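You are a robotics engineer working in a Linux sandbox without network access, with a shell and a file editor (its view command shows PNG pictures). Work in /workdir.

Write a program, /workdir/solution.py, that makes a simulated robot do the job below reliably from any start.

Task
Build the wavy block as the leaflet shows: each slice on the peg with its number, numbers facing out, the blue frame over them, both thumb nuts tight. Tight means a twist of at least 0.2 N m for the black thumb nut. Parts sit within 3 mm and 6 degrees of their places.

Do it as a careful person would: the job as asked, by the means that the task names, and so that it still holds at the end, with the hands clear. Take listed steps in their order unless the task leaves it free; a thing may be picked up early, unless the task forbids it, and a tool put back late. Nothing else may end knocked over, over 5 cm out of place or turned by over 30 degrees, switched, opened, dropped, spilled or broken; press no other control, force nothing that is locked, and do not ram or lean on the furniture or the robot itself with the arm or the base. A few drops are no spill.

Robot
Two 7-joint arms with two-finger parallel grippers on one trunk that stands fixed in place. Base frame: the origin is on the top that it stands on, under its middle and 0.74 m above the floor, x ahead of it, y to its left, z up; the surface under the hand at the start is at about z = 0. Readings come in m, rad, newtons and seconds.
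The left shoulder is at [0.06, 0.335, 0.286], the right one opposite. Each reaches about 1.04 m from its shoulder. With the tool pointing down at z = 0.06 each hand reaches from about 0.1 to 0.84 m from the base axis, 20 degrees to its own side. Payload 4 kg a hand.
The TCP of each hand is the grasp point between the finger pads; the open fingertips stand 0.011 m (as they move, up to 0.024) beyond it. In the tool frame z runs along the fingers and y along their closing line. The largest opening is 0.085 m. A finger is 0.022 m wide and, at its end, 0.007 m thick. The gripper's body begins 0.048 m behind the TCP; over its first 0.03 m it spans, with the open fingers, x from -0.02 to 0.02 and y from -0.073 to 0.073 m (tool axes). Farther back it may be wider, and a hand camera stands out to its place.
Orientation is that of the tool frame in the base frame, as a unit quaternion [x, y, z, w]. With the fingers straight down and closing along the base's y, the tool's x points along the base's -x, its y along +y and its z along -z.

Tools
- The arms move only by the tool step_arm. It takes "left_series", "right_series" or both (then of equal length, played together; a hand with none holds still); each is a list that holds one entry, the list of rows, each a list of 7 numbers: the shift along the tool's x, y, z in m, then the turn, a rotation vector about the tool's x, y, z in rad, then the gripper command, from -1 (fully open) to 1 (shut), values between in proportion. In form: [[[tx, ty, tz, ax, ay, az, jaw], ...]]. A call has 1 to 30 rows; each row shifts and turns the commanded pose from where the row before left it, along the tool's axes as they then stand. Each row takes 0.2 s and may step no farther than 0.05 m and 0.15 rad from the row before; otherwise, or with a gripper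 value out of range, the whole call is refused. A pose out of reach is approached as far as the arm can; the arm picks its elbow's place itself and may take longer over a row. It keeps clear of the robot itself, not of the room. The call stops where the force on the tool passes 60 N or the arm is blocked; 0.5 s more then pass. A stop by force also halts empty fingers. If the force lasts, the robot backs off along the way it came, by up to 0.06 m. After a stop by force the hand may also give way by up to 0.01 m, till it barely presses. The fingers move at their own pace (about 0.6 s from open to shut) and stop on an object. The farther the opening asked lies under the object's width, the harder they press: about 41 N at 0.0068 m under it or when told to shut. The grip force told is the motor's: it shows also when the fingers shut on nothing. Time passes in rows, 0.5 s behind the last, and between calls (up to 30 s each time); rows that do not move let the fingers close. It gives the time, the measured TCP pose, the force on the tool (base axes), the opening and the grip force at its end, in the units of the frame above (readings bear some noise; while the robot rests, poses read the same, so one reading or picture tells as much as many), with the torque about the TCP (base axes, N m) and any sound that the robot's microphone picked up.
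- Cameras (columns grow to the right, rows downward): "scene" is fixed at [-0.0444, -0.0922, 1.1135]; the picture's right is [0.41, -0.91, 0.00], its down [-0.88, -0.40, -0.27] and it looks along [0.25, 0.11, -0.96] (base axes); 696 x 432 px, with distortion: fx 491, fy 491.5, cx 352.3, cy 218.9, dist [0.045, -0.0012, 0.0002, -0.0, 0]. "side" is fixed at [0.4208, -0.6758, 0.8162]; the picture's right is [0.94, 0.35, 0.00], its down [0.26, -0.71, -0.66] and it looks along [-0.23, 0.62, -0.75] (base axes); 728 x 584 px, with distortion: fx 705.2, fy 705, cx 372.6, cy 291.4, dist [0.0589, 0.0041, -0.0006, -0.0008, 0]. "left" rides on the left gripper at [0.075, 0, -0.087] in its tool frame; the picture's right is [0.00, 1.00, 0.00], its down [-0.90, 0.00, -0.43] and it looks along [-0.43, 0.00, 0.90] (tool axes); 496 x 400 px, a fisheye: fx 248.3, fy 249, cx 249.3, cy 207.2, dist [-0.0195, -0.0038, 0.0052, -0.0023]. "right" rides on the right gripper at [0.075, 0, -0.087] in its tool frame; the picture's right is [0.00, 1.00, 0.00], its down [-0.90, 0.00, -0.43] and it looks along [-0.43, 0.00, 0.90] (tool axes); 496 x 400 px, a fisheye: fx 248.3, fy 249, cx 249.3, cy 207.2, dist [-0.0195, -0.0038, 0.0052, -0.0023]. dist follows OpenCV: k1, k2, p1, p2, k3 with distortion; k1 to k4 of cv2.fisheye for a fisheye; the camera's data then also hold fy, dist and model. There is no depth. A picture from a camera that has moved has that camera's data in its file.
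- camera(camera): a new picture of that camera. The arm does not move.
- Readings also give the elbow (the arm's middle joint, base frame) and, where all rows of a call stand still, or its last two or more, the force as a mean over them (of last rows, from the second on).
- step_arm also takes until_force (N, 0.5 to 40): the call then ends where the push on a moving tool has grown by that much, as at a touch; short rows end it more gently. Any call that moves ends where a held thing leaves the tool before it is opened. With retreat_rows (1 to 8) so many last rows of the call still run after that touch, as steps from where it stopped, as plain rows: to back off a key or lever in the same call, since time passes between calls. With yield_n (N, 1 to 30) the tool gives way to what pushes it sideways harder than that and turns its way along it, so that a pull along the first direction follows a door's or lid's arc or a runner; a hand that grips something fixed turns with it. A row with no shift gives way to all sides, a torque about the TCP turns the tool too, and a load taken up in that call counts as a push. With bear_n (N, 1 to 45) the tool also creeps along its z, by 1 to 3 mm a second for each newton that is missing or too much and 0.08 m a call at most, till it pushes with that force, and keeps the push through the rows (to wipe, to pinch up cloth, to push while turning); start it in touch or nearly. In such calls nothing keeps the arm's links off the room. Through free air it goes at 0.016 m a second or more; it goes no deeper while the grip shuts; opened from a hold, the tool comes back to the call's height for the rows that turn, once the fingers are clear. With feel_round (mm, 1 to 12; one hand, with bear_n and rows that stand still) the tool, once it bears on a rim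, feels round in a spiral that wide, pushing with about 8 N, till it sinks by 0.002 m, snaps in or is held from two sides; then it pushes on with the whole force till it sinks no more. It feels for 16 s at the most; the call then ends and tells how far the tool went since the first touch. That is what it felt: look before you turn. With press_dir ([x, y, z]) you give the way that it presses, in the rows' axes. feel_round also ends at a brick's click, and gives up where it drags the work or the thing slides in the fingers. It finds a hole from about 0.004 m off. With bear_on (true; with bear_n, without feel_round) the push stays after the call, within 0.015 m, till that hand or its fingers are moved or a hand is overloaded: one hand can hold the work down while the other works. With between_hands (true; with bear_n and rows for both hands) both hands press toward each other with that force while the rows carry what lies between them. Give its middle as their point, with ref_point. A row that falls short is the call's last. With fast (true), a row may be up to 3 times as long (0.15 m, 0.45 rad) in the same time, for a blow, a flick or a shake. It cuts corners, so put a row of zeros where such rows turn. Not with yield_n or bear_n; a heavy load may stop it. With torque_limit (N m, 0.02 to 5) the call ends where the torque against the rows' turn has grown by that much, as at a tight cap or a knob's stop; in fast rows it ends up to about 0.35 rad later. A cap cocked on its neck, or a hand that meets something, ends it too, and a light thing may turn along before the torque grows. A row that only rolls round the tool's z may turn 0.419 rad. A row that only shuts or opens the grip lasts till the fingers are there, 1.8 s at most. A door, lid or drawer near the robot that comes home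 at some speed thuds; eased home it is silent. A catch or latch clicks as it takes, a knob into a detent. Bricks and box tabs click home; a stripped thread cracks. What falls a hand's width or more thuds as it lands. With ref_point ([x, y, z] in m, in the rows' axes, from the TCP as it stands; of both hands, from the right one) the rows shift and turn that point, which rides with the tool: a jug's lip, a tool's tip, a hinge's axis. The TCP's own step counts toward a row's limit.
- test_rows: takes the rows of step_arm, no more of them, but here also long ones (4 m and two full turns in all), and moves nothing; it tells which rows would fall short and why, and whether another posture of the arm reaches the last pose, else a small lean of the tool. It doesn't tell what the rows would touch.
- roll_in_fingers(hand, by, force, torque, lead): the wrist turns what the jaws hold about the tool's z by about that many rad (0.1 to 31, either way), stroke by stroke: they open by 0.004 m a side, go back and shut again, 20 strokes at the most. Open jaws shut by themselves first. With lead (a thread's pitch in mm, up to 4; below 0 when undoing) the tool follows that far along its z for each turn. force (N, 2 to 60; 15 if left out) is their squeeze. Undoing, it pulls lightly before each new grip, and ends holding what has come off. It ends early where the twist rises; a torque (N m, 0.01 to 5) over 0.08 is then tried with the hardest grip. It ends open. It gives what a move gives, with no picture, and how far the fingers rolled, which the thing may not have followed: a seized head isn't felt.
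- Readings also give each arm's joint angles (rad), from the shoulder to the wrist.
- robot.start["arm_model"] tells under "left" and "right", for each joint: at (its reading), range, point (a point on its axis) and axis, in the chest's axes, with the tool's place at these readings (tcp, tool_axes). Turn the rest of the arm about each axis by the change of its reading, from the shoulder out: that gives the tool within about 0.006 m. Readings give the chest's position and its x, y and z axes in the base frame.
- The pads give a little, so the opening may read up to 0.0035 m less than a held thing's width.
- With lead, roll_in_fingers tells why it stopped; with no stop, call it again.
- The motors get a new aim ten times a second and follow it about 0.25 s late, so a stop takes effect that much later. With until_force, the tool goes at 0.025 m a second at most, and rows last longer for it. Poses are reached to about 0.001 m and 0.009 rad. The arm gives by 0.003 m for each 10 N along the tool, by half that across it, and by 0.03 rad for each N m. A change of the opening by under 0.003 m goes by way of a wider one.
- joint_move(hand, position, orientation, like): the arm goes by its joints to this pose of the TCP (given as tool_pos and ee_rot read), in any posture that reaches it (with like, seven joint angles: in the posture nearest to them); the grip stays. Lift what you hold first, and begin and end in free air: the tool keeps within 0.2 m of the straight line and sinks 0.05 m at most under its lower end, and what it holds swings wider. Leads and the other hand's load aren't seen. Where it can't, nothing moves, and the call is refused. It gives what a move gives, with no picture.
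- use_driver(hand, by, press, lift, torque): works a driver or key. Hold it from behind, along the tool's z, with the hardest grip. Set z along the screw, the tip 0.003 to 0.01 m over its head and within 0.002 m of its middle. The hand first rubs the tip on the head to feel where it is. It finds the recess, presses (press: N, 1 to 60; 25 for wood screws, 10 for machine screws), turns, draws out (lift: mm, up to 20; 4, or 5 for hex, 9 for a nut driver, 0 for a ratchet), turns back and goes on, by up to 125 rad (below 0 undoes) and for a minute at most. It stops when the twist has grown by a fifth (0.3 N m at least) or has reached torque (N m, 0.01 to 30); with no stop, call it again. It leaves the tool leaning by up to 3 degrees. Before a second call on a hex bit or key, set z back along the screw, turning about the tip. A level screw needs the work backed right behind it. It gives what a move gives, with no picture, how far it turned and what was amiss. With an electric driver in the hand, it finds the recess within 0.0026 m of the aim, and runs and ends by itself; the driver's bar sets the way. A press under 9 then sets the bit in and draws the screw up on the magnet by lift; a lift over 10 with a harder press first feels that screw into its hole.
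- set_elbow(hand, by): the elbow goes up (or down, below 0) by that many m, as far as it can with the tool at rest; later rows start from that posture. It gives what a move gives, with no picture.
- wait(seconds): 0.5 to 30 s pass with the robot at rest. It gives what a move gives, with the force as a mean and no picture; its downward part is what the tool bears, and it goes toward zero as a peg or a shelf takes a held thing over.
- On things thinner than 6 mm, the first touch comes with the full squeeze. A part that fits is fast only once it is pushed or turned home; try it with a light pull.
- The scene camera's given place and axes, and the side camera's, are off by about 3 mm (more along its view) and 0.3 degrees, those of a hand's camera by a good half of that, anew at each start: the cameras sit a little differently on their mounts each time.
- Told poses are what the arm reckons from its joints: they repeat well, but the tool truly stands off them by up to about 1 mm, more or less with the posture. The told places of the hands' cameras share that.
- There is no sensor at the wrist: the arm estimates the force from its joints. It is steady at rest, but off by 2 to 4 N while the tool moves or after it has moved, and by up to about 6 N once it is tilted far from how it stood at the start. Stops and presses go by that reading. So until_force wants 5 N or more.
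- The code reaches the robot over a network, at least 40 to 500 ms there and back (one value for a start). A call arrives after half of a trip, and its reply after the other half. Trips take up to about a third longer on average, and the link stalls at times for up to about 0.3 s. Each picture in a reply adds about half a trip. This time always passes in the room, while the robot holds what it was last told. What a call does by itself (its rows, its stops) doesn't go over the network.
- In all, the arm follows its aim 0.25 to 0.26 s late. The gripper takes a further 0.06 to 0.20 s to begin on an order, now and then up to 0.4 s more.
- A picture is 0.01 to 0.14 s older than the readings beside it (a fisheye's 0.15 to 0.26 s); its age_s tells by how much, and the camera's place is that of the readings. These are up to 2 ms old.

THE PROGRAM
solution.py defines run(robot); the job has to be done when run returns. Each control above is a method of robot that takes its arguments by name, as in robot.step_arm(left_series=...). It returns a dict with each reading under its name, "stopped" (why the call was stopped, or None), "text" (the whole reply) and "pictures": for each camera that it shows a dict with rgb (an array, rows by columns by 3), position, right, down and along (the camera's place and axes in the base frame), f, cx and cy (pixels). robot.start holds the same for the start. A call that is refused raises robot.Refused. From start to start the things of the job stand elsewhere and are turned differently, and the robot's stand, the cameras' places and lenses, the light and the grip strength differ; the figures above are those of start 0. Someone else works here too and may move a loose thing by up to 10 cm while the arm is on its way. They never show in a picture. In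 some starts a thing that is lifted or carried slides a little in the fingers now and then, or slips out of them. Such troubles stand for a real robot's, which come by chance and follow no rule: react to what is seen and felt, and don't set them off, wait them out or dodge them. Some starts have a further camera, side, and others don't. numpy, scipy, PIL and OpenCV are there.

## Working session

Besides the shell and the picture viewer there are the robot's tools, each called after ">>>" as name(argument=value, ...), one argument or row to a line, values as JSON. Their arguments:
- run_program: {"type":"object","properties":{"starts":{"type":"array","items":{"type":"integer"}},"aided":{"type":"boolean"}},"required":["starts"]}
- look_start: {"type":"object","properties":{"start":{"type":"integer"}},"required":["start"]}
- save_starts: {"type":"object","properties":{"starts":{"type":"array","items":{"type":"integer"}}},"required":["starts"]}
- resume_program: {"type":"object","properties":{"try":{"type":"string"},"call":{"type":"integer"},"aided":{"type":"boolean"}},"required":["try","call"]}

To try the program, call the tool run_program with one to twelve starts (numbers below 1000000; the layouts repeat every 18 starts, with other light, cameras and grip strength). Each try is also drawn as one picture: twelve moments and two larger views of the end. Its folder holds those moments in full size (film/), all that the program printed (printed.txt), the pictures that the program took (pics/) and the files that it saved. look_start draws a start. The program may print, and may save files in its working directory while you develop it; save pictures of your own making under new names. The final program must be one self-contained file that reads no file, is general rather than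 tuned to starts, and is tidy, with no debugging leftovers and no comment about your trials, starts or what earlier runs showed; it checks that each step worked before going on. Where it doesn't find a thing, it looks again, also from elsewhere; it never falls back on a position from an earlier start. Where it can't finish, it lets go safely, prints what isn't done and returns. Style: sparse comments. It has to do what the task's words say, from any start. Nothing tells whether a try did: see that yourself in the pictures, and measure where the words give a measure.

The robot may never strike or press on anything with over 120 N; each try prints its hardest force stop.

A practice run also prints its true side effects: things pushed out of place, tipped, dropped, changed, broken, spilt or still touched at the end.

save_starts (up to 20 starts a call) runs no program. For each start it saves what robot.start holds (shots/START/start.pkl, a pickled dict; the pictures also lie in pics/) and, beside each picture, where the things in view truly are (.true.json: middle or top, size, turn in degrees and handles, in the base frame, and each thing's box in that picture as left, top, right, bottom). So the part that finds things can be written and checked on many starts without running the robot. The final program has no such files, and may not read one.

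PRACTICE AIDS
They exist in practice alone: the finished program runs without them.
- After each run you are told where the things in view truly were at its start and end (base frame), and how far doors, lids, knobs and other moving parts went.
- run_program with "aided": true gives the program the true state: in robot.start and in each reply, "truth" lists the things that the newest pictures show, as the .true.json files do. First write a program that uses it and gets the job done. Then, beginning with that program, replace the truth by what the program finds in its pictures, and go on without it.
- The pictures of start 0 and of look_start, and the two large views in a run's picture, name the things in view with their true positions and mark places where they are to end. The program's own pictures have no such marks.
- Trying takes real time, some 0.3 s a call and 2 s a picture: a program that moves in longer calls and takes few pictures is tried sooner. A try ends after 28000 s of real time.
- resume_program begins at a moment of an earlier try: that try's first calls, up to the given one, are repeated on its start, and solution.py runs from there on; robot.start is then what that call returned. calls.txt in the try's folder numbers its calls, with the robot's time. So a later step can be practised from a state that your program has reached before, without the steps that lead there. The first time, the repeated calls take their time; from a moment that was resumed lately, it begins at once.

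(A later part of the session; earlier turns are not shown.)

```bash
cd /workdir && cat src/i_job.py
```

```text
# ---------------------------------------------------------------- the job

IN_HAND = np.array([0.01, 0.003, 0.01, 0.05, 0.2, 0.05])
PLATE_PLAY = np.array([0.001, 0.001, 0.001, 0.004, 0.004, 0.004])
PEGS = {n: pose(X * (n - 4.5) * PITCH * MM) for n in SLICES}
FRAME_SEAT = pose(Z * FOOT * MM)
NUT_SEATS = [pose(np.array([side * STUD, 0, FOOT + FRAME_HEIGHT]) * MM) for side in (-1, 1)]
# Its bevelled edges make a slice look this much farther from the camera than it is.
BEVEL = pose((-0.0008, 0, -0.0006))
# The twists tried in turn are over the 0.2 N m asked for, since the arm feels them only roughly.
NUT_TWISTS = (0.4, 0.4, 0.3, 0.25)
# A nut that has just caught bears lightly on the frame after this many rad; alone, it would tip the frame beyond that.
NUT_RUN = 35
NUT_OPENING = 0.034
ATTEMPTS = 12


class Changed(Trouble):
    """The thing is not where, or not what, the plan took it for."""


class Job:
    def __init__(self, robot):
        self.scene = Scene()
        self.rig = Rig(robot, self.scene)
        self.planner = Planner(self.rig)
        self.plate_for = {}
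        self.started, self.tight = [], []

    @property
    def plate(self):
        return self.scene.of("plate")[0]

    def build(self):
        for camera in ("scene", *HANDS):
            self.scene.see(self.rig.read(camera, self.rig.state["pictures"][camera]))
        self.search(lambda: self.scene.of("plate") and self.scene.of("leaflet"))
        if not self.scene.of("plate"):
            raise Hopeless("the base plate was not found")
        for hand in HANDS:
            self.persist(self.calibrate, hand)
        self.search(lambda: not self.scene.missing())
        for number in SLICES:
            self.persist(self.add_slice, number)
        self.persist(self.add_frame)
        self.persist(self.add_nuts)
        for hand in HANDS:
            self.rig.line(hand, raised(self.rig.aim[hand], max(0.22 - self.rig.tool(hand)[2, 3], 0)))

    def persist(self, step, *arguments):
        for attempt in range(ATTEMPTS):
            try:
                if attempt:
                    self.free_hands()
                while self.scene.fallen:
                    self.hunt(self.scene.fallen.pop())
                return step(*arguments)
            except Trouble as trouble:
                print(f"setback: {trouble}")
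        raise Hopeless("too many setbacks")

    def undone(self):
        placed = [t.number or t.kind for t in self.scene.things if t.home is not None]
        left = [f"slice {n}" for n in SLICES if n not in placed] + ["the frame"] * ("frame" not in placed)
        return left + ["a thumb nut"] * (len(NUT_SEATS) - len(self.tight))

    # Looking

    def look(self, camera, focus=None):
        picture = self.rig.picture(camera)
        self.scene.see(picture, focus)
        return picture

    def lookouts(self):
        """Tool poses from which the hands' cameras cover the table."""
        views = [(0.3, 0.0, 0.0), (0.3, 0.9, 0.0), (0.3, -0.8, 0.0), (0.35, 0.4, np.pi), (0.35, -0.5, np.pi),
                 (0.27, 1.7, 0.0), (0.4, -1.1, 0.6), (0.3, 0.5, 1.6), (0.3, -0.4, -1.6)]
        for (radius, bearing, camera), (hand, side) in itertools.product(views, zip(HANDS, (1, -1))):
            place = self.rig.arms[hand].shoulder * (1, 1, 0) + radius * turn(Z * side * bearing) @ X
            yield hand, tool_down(place + Z * 0.3, side * (bearing + camera))

    def survey(self, near=None):
        """Pictures from one place after another, the nearest first."""
        views = list(self.lookouts())
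        if near is not None:
            hand = min(HANDS, key=lambda h: np.linalg.norm(self.rig.tool(h)[:3, 3] - near))
            views.sort(key=lambda view: np.linalg.norm(view[1][:3, 3] - near))
            views[:0] = [(hand, tool_down((*near[:2], 0.2), yaw_of(self.rig.tool(hand)) + yaw)) for yaw in steps(2)]
        for hand, T in views:
            q, cost = self.rig.posture(hand, [T], (WIDEST,))
            if cost < np.inf and self.rig.try_to_go(hand, q):
                yield self.rig.picture(hand)
                yield self.rig.picture("scene")

    def search(self, found, near=None):
        if not found():
            for picture in self.survey(near):
                self.scene.see(picture)
                if found():
                    return

    def circle(self, place):
        """Close pictures of a place from up to three sides."""
        options = {hand: [] for hand in HANDS}
        for hand, yaw, (height, back) in itertools.product(HANDS, steps(9), ((0.15, 0.02), (0.2, 0.08))):
            q, cost = self.rig.posture(hand, [tool_down((*place[:2], height), yaw) @ pose(X * back)], (WIDEST,))
            options[hand] += [(cost + 8 * back, yaw, q)] * bool(cost < np.inf)
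        hand = max(HANDS, key=lambda h: sum(np.exp(-option[0]) for option in options[h]))
        pictures, sides = [], []
        for _, yaw, q in sorted(options[hand], key=lambda option: option[0]):
            if len(sides) < 3 and all(abs(wrap(yaw - side)) > 1.3 for side in sides) and self.rig.try_to_go(hand, q):
                pictures.append(self.rig.picture(hand))
                sides.append(yaw)
        return pictures

    def hunt(self, kind):
        """Looks for a thing that may have fallen or been knocked over, and closely at whatever could be it."""
        scene, near = self.scene, self.scene.last_seen
        absent = [n for n in SLICES if all(t.number != n for t in scene.of("slice"))] or list(SLICES)
        hunt = Hunt(scene, kind, {"slice": [SLICES[n] for n in absent], "frame": [FRAME], "nut": [NUT]}[kind])
        clues, checked = [], []
        for count, picture in enumerate(self.survey(near)):
            scene.review(picture)
            clues += hunt.clues(picture)
            for merit, place in sorted(clues, key=lambda clue: -clue[0]):
                if merit > 0.78 - 0.02 * count and all(np.linalg.norm(place - other) > 0.03 for other in checked):
                    checked.append(place)
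                    pictures = self.circle(place)
                    thing = len(pictures) > 1 and hunt.locate(pictures, place)
                    if thing:
                        thing.votes[[n - 1 for n in SLICES if SLICES[n] is thing.shape]] = 0.05
                        scene.things.append(thing)
                        return self.look("scene")

    def find(self, kind, number=None):
        def candidates():
            return [t for t in self.scene.of(kind) if t.loose and t.number == number]

        if not candidates():
            self.look("scene")
            self.search(candidates, self.scene.last_seen)
        for _ in range(2):
            if not candidates():
                self.hunt(kind)
        if not candidates():
            raise Hopeless(f"{kind} {number} was not found" if number else f"no {kind} was found")
        return min(candidates(), key=lambda t: (t.astray, t.blur))

    def calibrate(self, hand):
        """Measures the plate, and the camera's seat on the hand, from four sides."""
        rig, plate, postures = self.rig, self.plate, []
        for yaw in steps(4):
            options = [plate.T @ pose((shift, 0, 0.12)) @ flat(0, 0, yaw) @ tool_down(-0.02 * X, 0) for shift in (0, 0.04, -0.04)]
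            options = [rig.posture(hand, [T], (WIDEST,)) for T in options]
            postures += [q for q, cost in options if cost < np.inf][:1]
        if len(postures) < 3:
            raise Trouble(f"the {hand} hand cannot reach over the plate")
        postures.sort(key=lambda q: q[6], reverse=bool(rig.joints(hand)[6] > 0))
        rig.make_room(hand, postures)
        pictures = []
        for q in postures:
            rig.travel(hand, q)
            pictures.append(rig.picture(hand) if pictures else self.look(hand))
        rough = flat(*plate.T[:2, 3], yaw_of(plate.T), PLATE_TOP * MM)
        T, mount, support = fit_mount(rough, pictures, self.scene.others(plate))
        if support < 0.7:
            raise Trouble(f"the {hand} camera does not see the plate clearly")
        plate.T, plate.blur, self.plate_for[hand], rig.mount[hand] = T, 0.0, T, mount
        self.look("scene")

    def adopt(self, hand):
        """The arms disagree a little on where things are; takes this one's word."""
        self.plate.T = self.plate_for[hand]
        for thing in self.scene.things:
            if thing.home is not None:
                thing.T = self.plate.T @ thing.home

    def plate_in(self, picture):
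        T, support, _ = fit(PLATE, self.plate.T, [picture], PLATE_PLAY, (3, 2, 1.5), self.scene.others(self.plate))
        return T if support > 0.45 else self.plate.T

    # Taking and letting go

    def fetch(self, thing, plan):
        rig, hand, hold = self.rig, plan.hand, plan.grasp
        self.adopt(hand)
        planned, number = thing.T, thing.number
        rig.go(hand, plan.pick, hold.opening)
        self.look(hand, thing)
        shift, angle = gap(planned, thing.T)
        if thing not in self.scene.things or thing.number != number or shift > 0.02 or angle > 0.25:
            raise Changed(f"the {thing.kind} is not as it seemed")
        if self.planner.reach(hand, thing, thing.T, hold)[1] == np.inf:
            raise Changed(f"no room for the hand at the {thing.kind}")
        fingers = hand_balls(hold.opening)
        lowest = (apply(thing.T @ hold.pose, fingers[:, :3])[:, 2] - fingers[:, 3]).min()
        top = apply(thing.T, box_rim(thing.shape.hull))[..., 2].max()
        gently = {"until_force": 10}
        for height in (min(top + 0.008 - lowest, 0.06), 0):
            if not rig.line(hand, over(thing.T @ hold.pose, height), **(gently if thing.astray or not height else {})):
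                raise Trouble(f"the fingers met something over the {thing.kind}")
            planned, picture = thing.T, rig.picture(hand)
            self.scene.follow(thing, picture, True)
            shift, angle = gap(planned, thing.T)
            if thing not in self.scene.things or shift > 0.004 or angle > 0.08 + 0.2 * thing.astray:
                raise Changed(f"the {thing.kind} has moved")
        rig.grip(hand, 0)
        if abs(rig.width(hand) - hold.width) > 0.003:
            rig.grip(hand, hold.opening)
            raise Trouble(f"the fingers did not close on the {thing.kind} as they should")
        how = {"until_force": 15} if thing.astray else {}
        thing.hand, thing.grip, thing.hold = hand, inv(hold.pose), hold
        if not rig.line(hand, over(rig.aim[hand], HOVER), **how):
            raise Trouble(f"the {thing.kind} is caught on something")

    def measure_grip(self, thing, picture):
        """Finds where the thing sits in the fingers, in case it has slid."""
        tool, best = picture.tool, (None, -1.0)
        slides = [(0, 0, 0)] + sorted(itertools.product((0, -0.005, 0.005), (0, 0.005, 0.01), (0, -0.17, 0.17)),
                                      key=lambda slide: np.count_nonzero(slide))[1:]
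        for x, z, angle in slides:
            T, support, _ = fit(thing.shape, tool @ twist([x, 0, z, 0, angle, 0]) @ thing.grip, [picture], IN_HAND,
                                others=self.scene.others(thing, self.plate), axes=tool[:3, :3])
            best = max(best, (T, support - 0.06 * any((x, z, angle))), key=lambda result: result[1])
            if best[1] > 0.66:
                break
        if best[1] < 0.45:
            return False
        thing.T, thing.grip = best[0], inv(tool) @ best[0]
        return True

    def release(self, thing, T):
        rig, hand = self.rig, thing.hand
        thing.hand, thing.T, thing.blur = None, T, 0.001
        rig.grip(hand, min(thing.hold.opening, thing.hold.width + 0.014))
        rig.line(hand, raised(rig.aim[hand], HOVER))

    def set_down(self, thing, spot, place):
        rig, hand = self.rig, thing.hand
        rig.go(hand, place)
        picture = self.look(hand)
        if rig.room_distance(apply(spot, thing.shape.balls[:, :3]), floor=-1).min() < 0.018:
            raise Changed("the free spot is taken")
        if thing.kind != "nut":
            self.measure_grip(thing, picture)
        rig.line(hand, raised(spot, 0.015) @ inv(thing.grip))
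        if thing.kind != "nut":
            self.measure_grip(thing, rig.picture(hand))
        rig.line(hand, raised(spot, 0.008) @ inv(thing.grip))
        rig.line(hand, raised(rig.aim[hand], -0.012), step=0.003, until_force=6)
        self.release(thing, spot)

    def pull_clear(self, thing):
        """Draws the thing out of a tight place and finds it again; tells whether there was a way to do so."""
        rig, way = self.rig, self.planner.pull(thing)
        if way is None:
            return False
        hand, q, touch, shift = way
        self.adopt(hand)
        rig.go(hand, q, 0)
        if rig.line(hand, drawn_back(touch, 0.012), until_force=8):
            rig.line(hand, raised(touch, -0.008), step=0.002, until_force=6)
        if rig.state["stopped"]:
            rig.line(hand, raised(rig.aim[hand], -0.001))
            rig.line(hand, pose(shift) @ rig.aim[hand], step=0.005, until_force=20)
            thing.T = pose((rig.tool(hand) - touch)[:3, 3] * (1, 1, 0)) @ thing.T
        rig.line(hand, drawn_back(rig.aim[hand]))
        self.scene.forget(thing)
        self.hunt(thing.kind)
        return True

    def free_hands(self):
        """Lifts the hands clear and sets down what they hold."""
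        rig = self.rig
        for hand in HANDS:
            thing, rise = rig.held(hand), 0.13 - rig.tool(hand)[2, 3]
            rig.aim[hand] = rig.tool(hand)
            if rise > 0.02 and not rig.line(hand, over(rig.aim[hand], rise), step=0.02, until_force=15) and thing:
                self.release(thing, rig.tool(hand) @ thing.grip)
            elif thing:
                hold = thing.hold._replace(pose=inv(thing.grip))
                spot, place = self.planner.setting_down(hand, thing, hold)
                if spot is None:
                    raise Trouble(f"no free spot for the {thing.kind}")
                self.set_down(thing, spot, place)

    def bring(self, kind, number, homes):
        """Gets the thing into a hand and over its home on the plate."""
        for _ in range(ATTEMPTS):
            thing = self.find(kind, number)
            plan = self.planner.plan(thing, homes)
            if plan is None and self.pull_clear(thing):
                continue
            plan = plan or self.planner.clearing(thing)
            if plan is None:
                self.scene.forget(thing)
                raise Trouble(f"neither hand can get at the {kind}")
            home = inv(self.plate.T) @ plan.goal
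            if self.take(plan):
                if plan.final:
                    self.rig.go(plan.hand, plan.place)
                    return thing, home
                self.set_down(plan.thing, plan.goal, plan.place)
        raise Trouble(f"the {kind} could not be picked up")

    def take(self, plan):
        """Tells whether the thing is in the hand; if it was not as planned, the scene is brought up to date."""
        thing, failures = plan.thing, self.planner.failures[plan.hand]
        tool = thing.T @ plan.grasp.pose
        try:
            self.fetch(thing, plan)
            return True
        except Changed as change:
            print(f"planning anew: {change}")
            failures.append((tool, 0.2))
        except Trouble:
            failures.append((tool, 2.0))
            raise
        self.free_hands()
        if thing.astray and thing not in self.scene.things:
            self.hunt(thing.kind)
        else:
            self.look(plan.hand)
        return False

    # Fitting

    def sight(self, thing, home):
        """The thing's home as the hand's camera sees it, and the commanded tool pose in the thing's frame."""
        picture = self.rig.picture(thing.hand)
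        if not self.measure_grip(thing, picture):
            raise Trouble(f"the {thing.kind} cannot be made out in the fingers")
        shift, angle = gap(inv(thing.grip), thing.hold.pose)
        if angle > 0.4 or shift > 0.015:
            raise Trouble(f"the {thing.kind} has slid too far in the fingers")
        goal = self.plate_in(picture) @ home @ (BEVEL if thing.kind == "slice" else np.eye(4))
        return goal, inv(thing.T) @ self.rig.aim[thing.hand]

    def line_up(self, thing, home, height):
        for _ in range(3):
            goal, tool = self.sight(thing, home)
            error = untwist(inv(goal @ pose(Z * height)) @ thing.T)
            self.rig.line(thing.hand, goal @ pose(Z * height) @ tool)
            if np.linalg.norm(error[:2]) < 0.0012 and np.linalg.norm(error[3:]) < 0.02:
                break

    def press_home(self, thing, home, height):
        """Lowers the lined-up thing from the given height and tells whether it has come to sit on its home."""
        rig, hand = self.rig, thing.hand
        seated = rig.tool(hand)[2, 3] - height
        rig.line(hand, raised(rig.aim[hand], -height - 0.003), step=0.003, until_force=9)
        if rig.tool(hand)[2, 3] > seated + 0.002:
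            rig.feel(hand)
        goal, _ = self.sight(thing, home)
        error = untwist(inv(goal) @ thing.T)
        return np.abs(error[:3]).max() < 0.002 and np.linalg.norm(error[3:]) < 0.06

    def seat(self, thing, home, height):
        for _ in range(4):
            self.line_up(thing, home, height)
            if self.press_home(thing, home, height):
                break
            rise = height - (inv(self.plate.T @ home) @ thing.T)[2, 3]
            self.rig.line(thing.hand, raised(self.rig.aim[thing.hand], max(rise, 0.002)))
        else:
            raise Trouble(f"the {thing.kind} does not go onto its place")
        hand = thing.hand
        self.release(thing, self.plate.T @ home)
        picture = self.rig.picture(hand)
        goal = self.plate_in(picture) @ home
        others = self.scene.others(thing, self.plate)
        fits = [fit(thing.shape, goal, [picture], ANYHOW, reaches, others) for reaches in ((5, 3, 2, 1.5), (2, 1.5))]
        T, support, _ = max(fits, key=lambda result: result[1])
        shift, angle = gap(goal, T)
        if support < 0.4 or shift > 0.003 or angle > 0.08:
            thing.T = T
            raise Trouble(f"the {thing.kind} did not stay on its place")
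        thing.home = home

    def add_slice(self, number):
        thing, home = self.bring("slice", number, [PEGS[number]])
        goal, tool = self.sight(thing, home)
        self.rig.line(thing.hand, goal @ pose((0.004, 0, 0.08)) @ tool)
        self.rig.line(thing.hand, goal @ pose((0.003, 0, 0.013)) @ tool, until_force=10)
        self.seat(thing, home, 0.011)

    def add_frame(self):
        thing, home = self.bring("frame", None, [FRAME_SEAT])
        self.line_up(thing, home, 0.067)
        if not self.rig.line(thing.hand, raised(self.rig.aim[thing.hand], -0.041), until_force=9):
            raise Trouble("the frame does not pass over the slices")
        self.seat(thing, home, 0.026)

    # The nuts

    def measure_nut(self, nut, picture):
        shift, contrast = find_hole(picture, picture.tool @ nut.grip, (0.007, 0.007))
        if contrast < 0.1:
            raise Trouble("the nut cannot be made out in the fingers")
        nut.grip = nut.grip @ pose(shift)
        nut.T = picture.tool @ nut.grip

    def start_nut(self, nut, home):
        """Sets the nut on its stud, turns it and tells whether the thread holds against a light pull."""
        rig, hand = self.rig, nut.hand
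        tip = home @ pose(Z * (STUD_TOP - FOOT - FRAME_HEIGHT) * MM)
        rig.line(hand, self.plate.T @ tip @ pose(Z * 0.022) @ inv(nut.grip))
        for height in (0.012, 0.005):
            picture = rig.picture(hand)
            self.measure_nut(nut, picture)
            above = self.plate_in(picture) @ tip @ pose(Z * height) @ inv(nut.T) @ rig.aim[hand]
            if not rig.line(hand, above, step=0.005, until_force=8):
                raise Trouble("the nut meets something over the stud")
        rig.line(hand, raised(rig.aim[hand], -0.011), step=0.002, until_force=6)
        rig.twirl(hand, nut.grip[:3, 3])
        started = rig.tool(hand)[2, 3]
        rig.line(hand, raised(rig.aim[hand], 0.007), step=0.001, until_force=7)
        return rig.tool(hand)[2, 3] < started + 0.003

    def screw(self, nut, hand, standoff, **how):
        """Turns the nut on its stud for a while, from a height over the frame; tells the twist at which that ended."""
        rig, place = self.rig, apply(self.plate.T @ nut.home, Z * standoff)
        rig.line(hand, tool_down(place, yaw_of(rig.tool(hand))), step=0.005, until_force=10)
        return rig.roll(hand, **how)

    def run_down(self, nut, hand):
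        rig, left = self.rig, NUT_RUN
        rig.grip(hand, NUT_OPENING)
        while left > 0.1 and not self.screw(nut, hand, 0.031, by=min(left, 31), force=20, torque=0.3, lead=1.0):
            left -= max(rig.state["fingers rolled"], 1)
        rig.line(hand, raised(rig.aim[hand], HOVER))

    def tighten(self, nut):
        """Twists the nut with the hardest grip; tells whether it then sits on the frame and has been felt to be tight."""
        rig = self.rig
        placings = {hand: self.planner.placing(hand, nut, [nut.home]) for hand in HANDS}
        hand = min(HANDS, key=lambda h: placings[h][0])
        cost, q, _ = placings[hand]
        if cost == np.inf:
            raise Trouble("neither hand can get over the nut")
        self.adopt(hand)
        rig.go(hand, q, NUT_OPENING)
        felt = any(self.screw(nut, hand, 0.0275, by=4, force=60, torque=goal) >= goal for goal in NUT_TWISTS)
        height = self.nut_height(nut, rig.picture(hand))
        rig.line(hand, raised(rig.aim[hand], HOVER))
        return felt and height < 0.004

    def nut_height(self, nut, picture):
        """How far the nut on a stud stands above the frame."""
        seat, heights = self.plate_in(picture) @ nut.home, np.arange(-0.002, 0.011, 0.0005)
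        return heights[np.argmax([find_hole(picture, raised(seat, h), (0.0003, 0.0003))[1] for h in heights])]

    def add_nuts(self):
        """Runs both nuts down before it tightens either, so that the frame stays level."""
        while len(self.started) < len(NUT_SEATS):
            free = [seat for seat in NUT_SEATS if all(gap(nut.home, seat)[0] > 0.01 for nut in self.started)]
            nut, home = self.bring("nut", None, free)
            hand = nut.hand
            if not self.start_nut(nut, home):
                raise Trouble("the nut's thread did not catch")
            nut.hand, nut.home, nut.T = None, home, self.plate.T @ home
            self.started.append(nut)
            self.run_down(nut, hand)
        for nut in reversed(self.started):
            if nut not in self.tight and self.tighten(nut):
                self.tight.append(nut)
        if len(self.tight) < len(NUT_SEATS):
            raise Trouble("a nut does not get tight")


def run(robot):
    job = Job(robot)
    for part in (job.build, job.free_hands):
        try:
            part()
        except Exception as trouble:
            print(f"giving up: {trouble}")
    print("not done: " + ", ".join(job.undone()) if job.undone() else "the block is built")
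```

```bash
cd /workdir && cat src/g_rig.py
```

```text
# ---------------------------------------------------------------- moving without touching

class Trouble(Exception):
    """A step did not go as planned."""


class Refusal(Trouble):
    """The robot would not take a command."""


class Hopeless(Exception):
    """There is no use in trying again."""


TIME_ALLOWED = 3000
SELF_MARGIN, TRAVEL_MARGIN, TRAVEL_FLOOR = 0.006, 0.012, 0.063
PARKED = [(0.1, 1.7), (-0.3, 1.9), (0.35, 1.3), (-0.6, 1.9)]
POSTURES = [(swivel, flip) for flip in (False, True) for swivel in (0.0, 0.45, -0.45, 0.9, -0.9)]


class Rig:
    """The robot, with what is known of the room around it."""

    def __init__(self, robot, scene):
        self.robot, self.scene, self.state = robot, scene, dict(robot.start)
        chest = np.array(self.state["chest position"], float)
        self.arms = {h: Arm(self.state["arm_model"][h], chest) for h in HANDS}
        self.aim = {h: self.tool(h) for h in HANDS}
        self.opening = dict.fromkeys(HANDS, WIDEST)
        self.mount = {camera: np.eye(4) for camera in ("scene", *HANDS)}
        self.random = np.random.default_rng(0)
        self.deadline = self.state["time_s"] + TIME_ALLOWED

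    def joints(self, hand):
        return np.array(self.state[hand + "_joint angles"], float)

    def tool(self, hand):
        return pose(self.state[hand + "_tool_pos"], Rotation.from_quat(self.state[hand + "_ee_rot"]).as_matrix())

    def width(self, hand):
        return float(np.clip(self.state[hand + "_gripper_width"], 0, WIDEST))

    def force(self, hand):
        return np.array(self.state[hand + "_ft_force"], float)

    def held(self, hand):
        return next((t for t in self.scene.things if t.hand == hand), None)

    def body(self, hand):
        centres, radii = self.arms[hand].balls(self.joints(hand), self.width(hand))
        return np.c_[centres[0], radii]

    # Clearance and postures

    def room_distance(self, points, skip=(), floor=0.0):
        low, high = self.scene.table + [(-0.2, -0.2), (0.0, 0.2)]
        distance = np.minimum(points[..., 2] - floor, np.minimum(points[..., :2] - low, high - points[..., :2]).min(-1))
        for thing in self.scene.things:
            if thing.hand is None and thing not in skip:
                shape = thing.shape
                rough = box_distance(points, thing.T, np.array([[shape.low, shape.high]]))
                for reach, boxes in ((0.04, shape.hull), (0.012, shape.skin)):
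                    near = rough < reach
                    if near.any():
                        rough[near] = box_distance(points[near], thing.T, boxes)
                distance = np.minimum(distance, rough)
        return distance

    def room_for(self, thing, points):
        """How far the thing's points, set down like this, would be from all else that stands on the table."""
        distances = self.room_distance(points, [thing], -1), stand_distance(points), self.scene.clutter_distance(points)
        return np.min(distances, axis=0).min(-1)

    def clearance(self, hand, q, opening, load=None, skip=(), floor=0.0, other=True):
        centres, radii = self.arms[hand].balls(q, opening, load)
        points, size = centres[:, UPPER_BALLS:], radii[UPPER_BALLS:]
        distance = np.minimum(self.room_distance(points, skip, floor), stand_distance(points) - SELF_MARGIN) - size
        own = ball_distance(centres[:, ARM_BALLS:], centres[:, :UPPER_BALLS], radii[:UPPER_BALLS]) - radii[ARM_BALLS:]
        mast = rod_distance(centres[:, :UPPER_BALLS], *ROBOT_RODS[1]) - radii[:UPPER_BALLS]
        least = np.min([distance.min(1), own.min(1), mast.min(1)], axis=0)
        if other:
            body = self.body(other_hand(hand))
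            least = np.minimum(least, (ball_distance(centres, body[:, :3], body[:, 3]) - radii).min(1) - 0.015)
        return least

    def load(self, hand):
        thing = self.held(hand)
        return None if thing is None else np.c_[apply(thing.grip, thing.shape.balls[:, :3]), thing.shape.balls[:, 3]]

    def posture(self, hand, poses, openings, skip=(), margin=0.001, near=None):
        """The best joint angles for the first of these poses from which the rest follow in a straight move.

        Returns the angles and their cost, which is infinite where there are none."""
        arm, count = self.arms[hand], len(poses)
        swivel, flip = np.repeat(POSTURES, count, axis=0).T
        q, slack = arm.inverse(np.tile(poses, (len(POSTURES), 1, 1)), swivel, flip > 0)
        q, slack = q.reshape(-1, count, 7), slack.reshape(-1, count).min(1)
        good = (slack > 0.08) & (np.abs(q[..., 5]).min(1) > 0.15) & (np.ptp(q, axis=1).max(1) < 1.0)
        if not good.any():
            return None, np.inf
        q, slack = q[good], slack[good]
        room = np.min([self.clearance(hand, q.reshape(-1, 7), opening, skip=skip, other=False).reshape(-1, count)
                       for opening in openings], axis=(0, 2))
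        centres, radii = arm.balls(q.reshape(-1, 7), max(openings))
        crowding = np.maximum(radii - self.scene.clutter_distance(centres), 0).reshape(len(q), -1).max(1)
        start = self.joints(hand) if near is None else near
        cost = 0.15 * np.abs(q[:, 0] - start).max(1) + 0.6 * np.abs(q[:, 0, 2]) + 0.5 * (q[:, 0, 5] < 0)
        cost += 5 * np.maximum(0.25 - slack, 0) + 60 * np.maximum(0.012 - room, 0) + 3 * (crowding / 0.01) ** 2
        cost[room < margin] = np.inf
        return q[cost.argmin(), 0], cost.min()

    def parking(self, hand, work):
        """Postures, the best first, in which this arm leaves room for the other one to go through the given ones."""
        busy = self.arms[other_hand(hand)]
        path = np.concatenate([np.linspace(a, b, 5) for a, b in zip([self.joints(other_hand(hand)), *work], work)])
        centres, sizes = busy.balls(path[2:], WIDEST)
        now, side = self.joints(hand), 1 if hand == "left" else -1
        stops = np.array([(side * bearing, lean, 0, bend, 0, np.pi - lean - bend, 0)
                          for bearing in np.arange(-0.3, 2.2, 0.3) for lean, bend in PARKED]) * self.arms[hand].signs
        stops[:, 6] = now[6]
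        stops = np.r_[[now], stops[self.clearance(hand, stops, self.width(hand), floor=0.15) > 0.03]]
        own, radii = self.arms[hand].balls(stops, self.width(hand))
        room = ball_distance(own, centres.reshape(-1, 3), np.tile(sizes, len(centres))) - radii
        cost = 0.15 * np.abs(stops - now).max(1) + 0.1 * (np.arange(len(stops)) > 0)
        cost += 8 * (np.maximum(0.12 - room[:, :ARM_BALLS], 0).sum(1) + 3 * np.maximum(0.12 - room[:, ARM_BALLS:], 0).max(1))
        at_work = busy.balls(work, WIDEST)[0]
        fits = (ball_distance(own, at_work.reshape(-1, 3), np.tile(sizes, len(at_work))) - radii).min(1) > 0.02
        return stops[fits][np.argsort(cost[fits])]

    def route(self, hand, goal):
        arm, start = self.arms[hand], self.joints(hand)
        opening, load = self.width(hand), self.load(hand)
        ends = self.clearance(hand, [start, goal], opening, load, floor=TRAVEL_FLOOR)

        def free(a, b):
            q = np.linspace(a, b, int(np.abs(a - b).max() / 0.04) + 3)
            margin = np.full(len(q), TRAVEL_MARGIN)
            for end, room in zip((start, goal), ends):
                margin = np.minimum(margin, room - 0.002 + 0.04 * np.abs(q - end).max(1))
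            return (self.clearance(hand, q, opening, load, floor=TRAVEL_FLOOR) > margin).all()

        if free(start, goal):
            return [goal]
        tools = arm.forward([start, goal])[0]
        out, back = [], []
        for spread in (0.15, 0.3, 0.5, 0.8):
            stops = start + self.random.uniform(0, 1, (40, 1)) * (goal - start)
            stops += self.random.normal(0, spread, stops.shape)
            for q, T in zip((start, goal), tools):
                lifts = [pose(self.random.normal(0, 0.1 * spread, 3) + Z * 0.25 * spread) @ T for _ in range(6)]
                stops = np.r_[stops, arm.inverse(lifts, q[2], q[5] < 0)[0]]
            stops = stops[arm.slack(stops) > 0.05]
            stops = stops[self.clearance(hand, stops, opening, load, floor=TRAVEL_FLOOR) > 0.025]
            for stop in sorted(stops, key=lambda s: np.linalg.norm(s - start) + np.linalg.norm(s - goal))[:25]:
                first, second = free(start, stop), free(stop, goal)
                if first and second:
                    return [stop, goal]
                out += [stop] * bool(first)
                back += [stop] * bool(second)
            for a, b in sorted(itertools.product(out, back), key=lambda pair: np.linalg.norm(pair[0] - pair[1]))[:30]:
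                if free(a, b):
                    return [a, b, goal]
        raise Trouble(f"no free way for the {hand} hand")

    # Commands

    def call(self, control, **arguments):
        if self.state["time_s"] > self.deadline:
            self.deadline = np.inf
            raise Hopeless("the job takes too long")
        try:
            reply = getattr(self.robot, control)(**arguments)
        except self.robot.Refused as refusal:
            raise Refusal(f"{control} was refused: {refusal}") from None
        self.state.update(reply)
        for thing in self.scene.things:
            if thing.hand and self.width(thing.hand) < thing.hold.width - 0.008:
                hand, thing.T = thing.hand, self.tool(thing.hand) @ thing.grip
                self.scene.forget(thing)
                self.scene.fallen.append(thing.kind)
                self.aim[hand] = self.tool(hand)
                raise Trouble(f"the {thing.kind} slipped out of the fingers")
        return reply

    def jaw(self, hand):
        return float(1 - 2 * self.opening[hand] / WIDEST)

    def settle(self, hand, aim):
        """Notes where the hand was sent, or where it is if it did not get there; tells whether it did."""
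        shift, angle = gap(aim, self.tool(hand))
        arrived = not self.state["stopped"] and shift < 0.006 and angle < 0.05
        self.aim[hand] = aim if arrived else self.tool(hand)
        return arrived

    def rows(self, hand, T, count):
        start = self.aim[hand]
        shift, spin_by = (T[:3, 3] - start[:3, 3]) / count, untwist(inv(start) @ T)[3:] / count
        return [[*((start[:3, :3] @ turn(spin_by * i)).T @ shift).tolist(), *spin_by.tolist(), self.jaw(hand)]
                for i in range(count)]

    def line(self, hand, T, step=0.03, **how):
        shift, angle = gap(self.aim[hand], T)
        count = min(30, int(max(shift / step, angle / 0.12)) + 1)
        self.call("step_arm", **{hand + "_series": [self.rows(hand, T, count)]}, **how)
        return self.settle(hand, T)

    def grip(self, hand, opening):
        self.opening[hand] = float(np.clip(opening, 0, WIDEST))
        self.call("step_arm", **{hand + "_series": [self.rows(hand, self.aim[hand], 1)]})

    def feel(self, hand):
        """Feels round for the hole and pushes the held thing in."""
        self.call("step_arm", **{hand + "_series": [self.rows(hand, self.aim[hand], 2)]}, bear_n=12, feel_round=3)
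        self.aim[hand] = self.tool(hand)

    def twirl(self, hand, axis_point):
        """Turns the hand clockwise about a line along its z, as far as the wrist allows, while it bears down lightly."""
        arm = self.arms[hand]
        count = min(30, int((arm.range[6, 1] - 0.3 - self.joints(hand)[6] * arm.signs[6]) / 0.14))
        rows = [[0, 0, 0, 0, 0, 0.14, self.jaw(hand)]] * max(count, 1)
        self.call("step_arm", **{hand + "_series": [rows]}, bear_n=5, torque_limit=0.3, ref_point=axis_point.tolist())
        self.aim[hand] = self.tool(hand)

    def roll(self, hand, torque, **how):
        """Turns what is between the fingers; tells the twist at which that ended, or zero if none was felt."""
        stopped = self.call("roll_in_fingers", hand=hand, torque=torque, **how)["stopped"] or ""
        self.aim[hand], self.opening[hand] = self.tool(hand), self.width(hand)
        slipping = re.search(r"about ([0-9.]+) N m", stopped)
        return float(slipping[1]) if slipping else torque * ("torque" in stopped)

    def swing(self, hand, q):
        """Goes to the posture in one joint move, or in halves where that would stray or is refused."""
        start = self.joints(hand)
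        path = self.arms[hand].forward(np.linspace(start, q, 21))[0]
        points, T = path[:, :3, 3], path[-1]
        if (np.linalg.norm(points - np.linspace(points[0], points[-1], 21), axis=1).max() < 0.14
                and points[:, 2].min() > min(points[0, 2], points[-1, 2]) - 0.035):
            try:
                self.call("joint_move", hand=hand, position=T[:3, 3].tolist(), like=q.tolist(),
                          orientation=Rotation.from_matrix(T[:3, :3]).as_quat().tolist())
                if not self.settle(hand, T):
                    raise Trouble(f"the {hand} arm stopped on its way: {self.state['stopped']}")
                return
            except Refusal:
                if np.abs(q - start).max() < 0.3:
                    raise
        self.swing(hand, (start + q) / 2)
        self.swing(hand, q)

    def travel(self, hand, q):
        if np.abs(q - self.joints(hand)).max() > 0.004:
            for stop in self.route(hand, q):
                self.swing(hand, stop)

    def make_room(self, hand, work):
        """Parks the other arm clear of the given postures of this one."""
        other = other_hand(hand)
        for stop in self.parking(other, work)[:4]:
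            try:
                return self.travel(other, stop)
            except Trouble:
                continue
        raise Trouble(f"the {other} arm cannot make room")

    def go(self, hand, q, opening=None):
        self.make_room(hand, [q])
        if opening is not None and abs(opening - self.width(hand)) > 0.003:
            self.grip(hand, opening)
        self.travel(hand, q)

    def try_to_go(self, hand, q):
        try:
            self.go(hand, q, WIDEST)
        except Trouble:
            return False
        return True

    def picture(self, camera):
        return self.read(camera, self.call("camera", camera=camera)["pictures"][camera])

    def read(self, camera, data):
        rods = [np.c_[np.linspace(a, b, 30), np.full(30, radius + 0.002)] for a, b, radius in ROBOT_RODS]
        bracket = np.c_[np.linspace((-0.09, 0, 0.09), (0.055, 0, 0.09), 8), np.full(8, 0.034)]
        bodies = [self.body(hand) for hand in HANDS]
        for hand, body in zip(HANDS, bodies):
            body[:, 3] += np.where((np.arange(len(body)) < ARM_BALLS) | (hand != camera), 0.014, 0.001)
        picture = Picture(data, np.concatenate([*rods, bracket, *bodies]), camera if camera in HANDS else None)
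        picture.T = picture.told @ self.mount[camera]
        for thing in self.scene.things:
            if thing.hand:
                thing.T = (picture.tool if thing.hand == camera else self.tool(thing.hand)) @ thing.grip
        return picture
```

```bash
cd /workdir && grep -n -E "#(33[6-9]|3[4-8][0-9]) " runs/035_start48/log.txt | cut -c1-260
```

```text
553:   #336 921.7 roll_in_fingers left {'torque': 0.3, 'by': 21.212, 'force': 20, 'lead': 1.0} p=[0.2904, -0.2542, 0.0622] F=[-0.6, 1.2, 0.1] w=0.0385 q7=2.786  {'fingers rolled': 15.708, 'strokes': 6}
554:   #337 922.8 step_arm left {'until_force': 10} p=[0.2895, -0.2548, 0.0644] F=[0.0, 0.9, -0.8] w=0.0385 q7=2.786  
555:   #338 961.7 roll_in_fingers left {'torque': 0.3, 'by': 5.504, 'force': 20, 'lead': 1.0} p=[0.2902, -0.2541, 0.0644] F=[-0.7, 0.2, -0.5] w=0.0385 q7=0.73 it turns too hard, or the strokes slip, at about 0.25 N m {'fingers rolled': 3.543, 'strokes': 4}
557:   #339 963.1 step_arm left  p=[0.2903, -0.2535, 0.1552] F=[-0.1, -1.4, -1.2] w=0.0385 q7=0.754  
558:   #340 964.3 step_arm left  p=[0.2907, -0.2534, 0.1551] F=[0.1, -1.5, -0.8] w=0.0343 q7=0.754  
559:   #341 973.7 joint_move left  p=[0.2893, -0.2545, 0.1509] F=[-0.3, -0.7, -1.0] w=0.0343 q7=-2.225  
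560:   #342 978.1 step_arm left {'until_force': 10} p=[0.2893, -0.2545, 0.0609] F=[0.6, -2.3, 0.9] w=0.0343 q7=-2.218  
561:   #343 993.0 roll_in_fingers left {'torque': 0.4, 'by': 4, 'force': 60} p=[0.2929, -0.2524, 0.0618] F=[0.5, -2.0, -0.7] w=0.0392 q7=1.449  {'fingers rolled': 3.997, 'strokes': 2}
563:   #344 994.1 step_arm left {'until_force': 10} p=[0.2895, -0.2545, 0.0606] F=[1.0, -1.4, 0.0] w=0.0392 q7=1.442  
564:   #345 1015.3 roll_in_fingers left {'torque': 0.4, 'by': 4, 'force': 60} p=[0.2907, -0.2541, 0.0602] F=[0.3, -1.4, -0.8] w=0.0395 q7=2.229  {'fingers rolled': 3.997, 'strokes': 2}
566:   #346 1016.4 step_arm left {'until_force': 10} p=[0.2895, -0.2546, 0.0612] F=[0.5, -1.3, -1.4] w=0.0395 q7=2.229  
567:   #347 1082.9 roll_in_fingers left {'torque': 0.3, 'by': 4, 'force': 60} p=[0.29, -0.2548, 0.0616] F=[-0.3, -1.1, -1.9] w=0.0388 q7=3.06  {'fingers rolled': 3.7, 'strokes': 7}
569:   #348 1084.8 step_arm left {'until_force': 10} p=[0.2902, -0.2552, 0.0606] F=[-0.9, -1.6, -1.8] w=0.0388 q7=3.058  
570:   #349 1101.5 roll_in_fingers left {'torque': 0.25, 'by': 4, 'force': 60} p=[0.2969, -0.2298, 0.0577] F=[-0.6, -1.3, -0.2] w=0.0 q7=-0.12 the grip shut on nothing {'fingers rolled': 0.0, 'strokes': 0}
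575:   #351 1103.7 step_arm left  p=[0.2963, -0.2303, 0.1478] F=[1.4, -1.3, -1.1] w=0.0 q7=-0.063  
576:   #352 1105.6 joint_move right  p=[0.2167, -0.4354, 0.3692] F=[2.4, 0.8, 1.7] w=0.0388 q7=-2.538  
577:   #353 1106.9 step_arm left  p=[0.2966, -0.2301, 0.1476] F=[1.1, -1.5, -1.1] w=0.0339 q7=-0.063  
578:   #354 1113.4 joint_move left  p=[0.2898, -0.0265, 0.151] F=[0.8, -1.6, -0.7] w=0.0339 q7=-2.039  
579:   #355 1117.8 step_arm left {'until_force': 10} p=[0.2896, -0.0264, 0.0614] F=[-0.1, -1.1, -1.0] w=0.0339 q7=-2.032  
580:   #356 1129.4 roll_in_fingers left {'torque': 0.4, 'by': 4, 'force': 60} p=[0.2903, -0.026, 0.0625] F=[0.9, -1.2, -0.3] w=0.0388 q7=1.234  {'fingers rolled': 3.997, 'strokes': 2}
582:   #357 1130.5 step_arm left {'until_force': 10} p=[0.2902, -0.0259, 0.0601] F=[0.2, -1.3, 0.1] w=0.0388 q7=1.239  
583:   #358 1162.7 roll_in_fingers left {'torque': 0.4, 'by': 4, 'force': 60} p=[0.288, -0.0256, 0.0607] F=[1.4, -0.6, -1.8] w=0.0392 q7=1.972  {'fingers rolled': 3.997, 'strokes': 4}
585:   #359 1163.8 step_arm left {'until_force': 10} p=[0.2903, -0.0256, 0.0609] F=[0.7, -0.3, -0.9] w=0.0392 q7=1.977  
586:   #360 1189.7 roll_in_fingers left {'torque': 0.3, 'by': 4, 'force': 60} p=[0.2903, -0.0257, 0.0612] F=[-0.7, -0.4, -0.6] w=0.0395 q7=0.241 the twist at the wrist rose to the torque asked for {'fingers rolled': 0.89, 'strokes': 3}
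591:   #362 1191.8 step_arm left  p=[0.2899, -0.0259, 0.1514] F=[0.1, 0.9, -1.5] w=0.0395 q7=0.328  
593:   #363 1193.5 joint_move right  p=[0.1793, -0.478, 0.3692] F=[1.9, 1.9, 2.6] w=0.0388 q7=-2.532  
594:   #364 1194.5 step_arm left  p=[0.2904, -0.026, 0.1513] F=[-0.3, 1.1, -0.7] w=0.0339 q7=0.33  
595:   #365 1202.7 joint_move left  p=[0.289, -0.2551, 0.1506] F=[0.2, -0.8, -0.1] w=0.0339 q7=-2.222  
596:   #366 1207.2 step_arm left {'until_force': 10} p=[0.2889, -0.2545, 0.0608] F=[0.2, -2.1, 0.8] w=0.0339 q7=-2.227  
597:   #367 1218.8 roll_in_fingers left {'torque': 0.4, 'by': 4, 'force': 60} p=[0.292, -0.2531, 0.0619] F=[-0.6, -0.2, -0.4] w=0.0395 q7=1.433  {'fingers rolled': 3.997, 'strokes': 2}
599:   #368 1219.9 step_arm left {'until_force': 10} p=[0.2885, -0.2549, 0.0605] F=[-0.7, -0.6, -0.6] w=0.0395 q7=1.422  
600:   #369 1243.7 roll_in_fingers left {'torque': 0.4, 'by': 4, 'force': 60} p=[0.29, -0.2538, 0.0612] F=[-0.7, -0.8, 0.3] w=0.0392 q7=2.222  {'fingers rolled': 3.997, 'strokes': 2}
602:   #370 1244.9 step_arm left {'until_force': 10} p=[0.2884, -0.2546, 0.0604] F=[-0.5, -0.5, 0.6] w=0.0392 q7=2.225  
603:   #371 1276.8 roll_in_fingers left {'torque': 0.3, 'by': 4, 'force': 60} p=[0.2901, -0.254, 0.0613] F=[-1.2, -0.4, 0.0] w=0.0392 q7=2.168  {'fingers rolled': 3.997, 'strokes': 4}
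605:   #372 1278.0 step_arm left {'until_force': 10} p=[0.2891, -0.255, 0.0601] F=[-1.4, -0.6, 0.5] w=0.0392 q7=2.168  
606:   #373 1321.7 roll_in_fingers left {'torque': 0.25, 'by': 4, 'force': 60} p=[0.2881, -0.2536, 0.0608] F=[0.2, -1.0, 0.4] w=0.0395 q7=2.049  {'fingers rolled': 3.997, 'strokes': 6}
611:   #375 1323.8 step_arm left  p=[0.2879, -0.2528, 0.1513] F=[-0.1, -1.6, -1.3] w=0.0395 q7=2.096  
613:   #376 1325.4 step_arm left  p=[0.2882, -0.2534, 0.1506] F=[-0.1, -1.4, -0.9] w=0.0343 q7=2.096  
614:   #377 1338.7 joint_move left  p=[0.2892, -0.2545, 0.1508] F=[-1.3, -0.4, -0.2] w=0.0343 q7=-2.217  
615:   #378 1343.1 step_arm left {'until_force': 10} p=[0.2892, -0.2551, 0.0613] F=[-1.5, 0.2, -1.0] w=0.0343 q7=-2.224  
616:   #379 1354.7 roll_in_fingers left {'torque': 0.4, 'by': 4, 'force': 60} p=[0.2882, -0.2544, 0.0622] F=[0.0, 0.1, -0.9] w=0.0388 q7=1.428  {'fingers rolled': 3.997, 'strokes': 2}
618:   #380 1356.0 step_arm left {'until_force': 10} p=[0.2887, -0.2553, 0.061] F=[0.1, 0.3, -0.9] w=0.0388 q7=1.429  
619:   #381 1380.8 roll_in_fingers left {'torque': 0.4, 'by': 4, 'force': 60} p=[0.2916, -0.2547, 0.0618] F=[-0.2, 1.1, -2.0] w=0.0392 q7=2.232  {'fingers rolled': 3.997, 'strokes': 2}
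621:   #382 1381.9 step_arm left {'until_force': 10} p=[0.2887, -0.2549, 0.0606] F=[-1.0, 0.2, -0.9] w=0.0392 q7=2.227  
622:   #383 1425.0 roll_in_fingers left {'torque': 0.3, 'by': 4, 'force': 60} p=[0.2904, -0.2544, 0.0621] F=[-0.2, -1.7, -1.3] w=0.0392 q7=0.374  {'fingers rolled': 3.997, 'strokes': 5}
624:   #384 1426.3 step_arm left {'until_force': 10} p=[0.2891, -0.2546, 0.0601] F=[0.5, -0.4, 0.1] w=0.0392 q7=0.372  
625:   #385 1440.2 roll_in_fingers left {'torque': 0.25, 'by': 4, 'force': 60} p=[0.2899, -0.2547, 0.0598] F=[1.1, -1.1, -0.9] w=0.0395 q7=0.689 the twist at the wrist rose to the torque asked for {'fingers rolled': 0.314, 'strokes': 2}
630:   #387 1442.2 step_arm left  p=[0.2896, -0.2543, 0.1499] F=[0.4, 1.0, -2.0] w=0.0395 q7=0.712  
631:   #388 1443.5 step_arm left  p=[0.2895, -0.2549, 0.2199] F=[0.9, 0.4, -1.6] w=0.0395 q7=0.737  
632:   #389 1444.3 step_arm right  p=[0.1793, -0.478, 0.3691] F=[0.2, 0.6, 1.2] w=0.0388 q7=-2.532  
```

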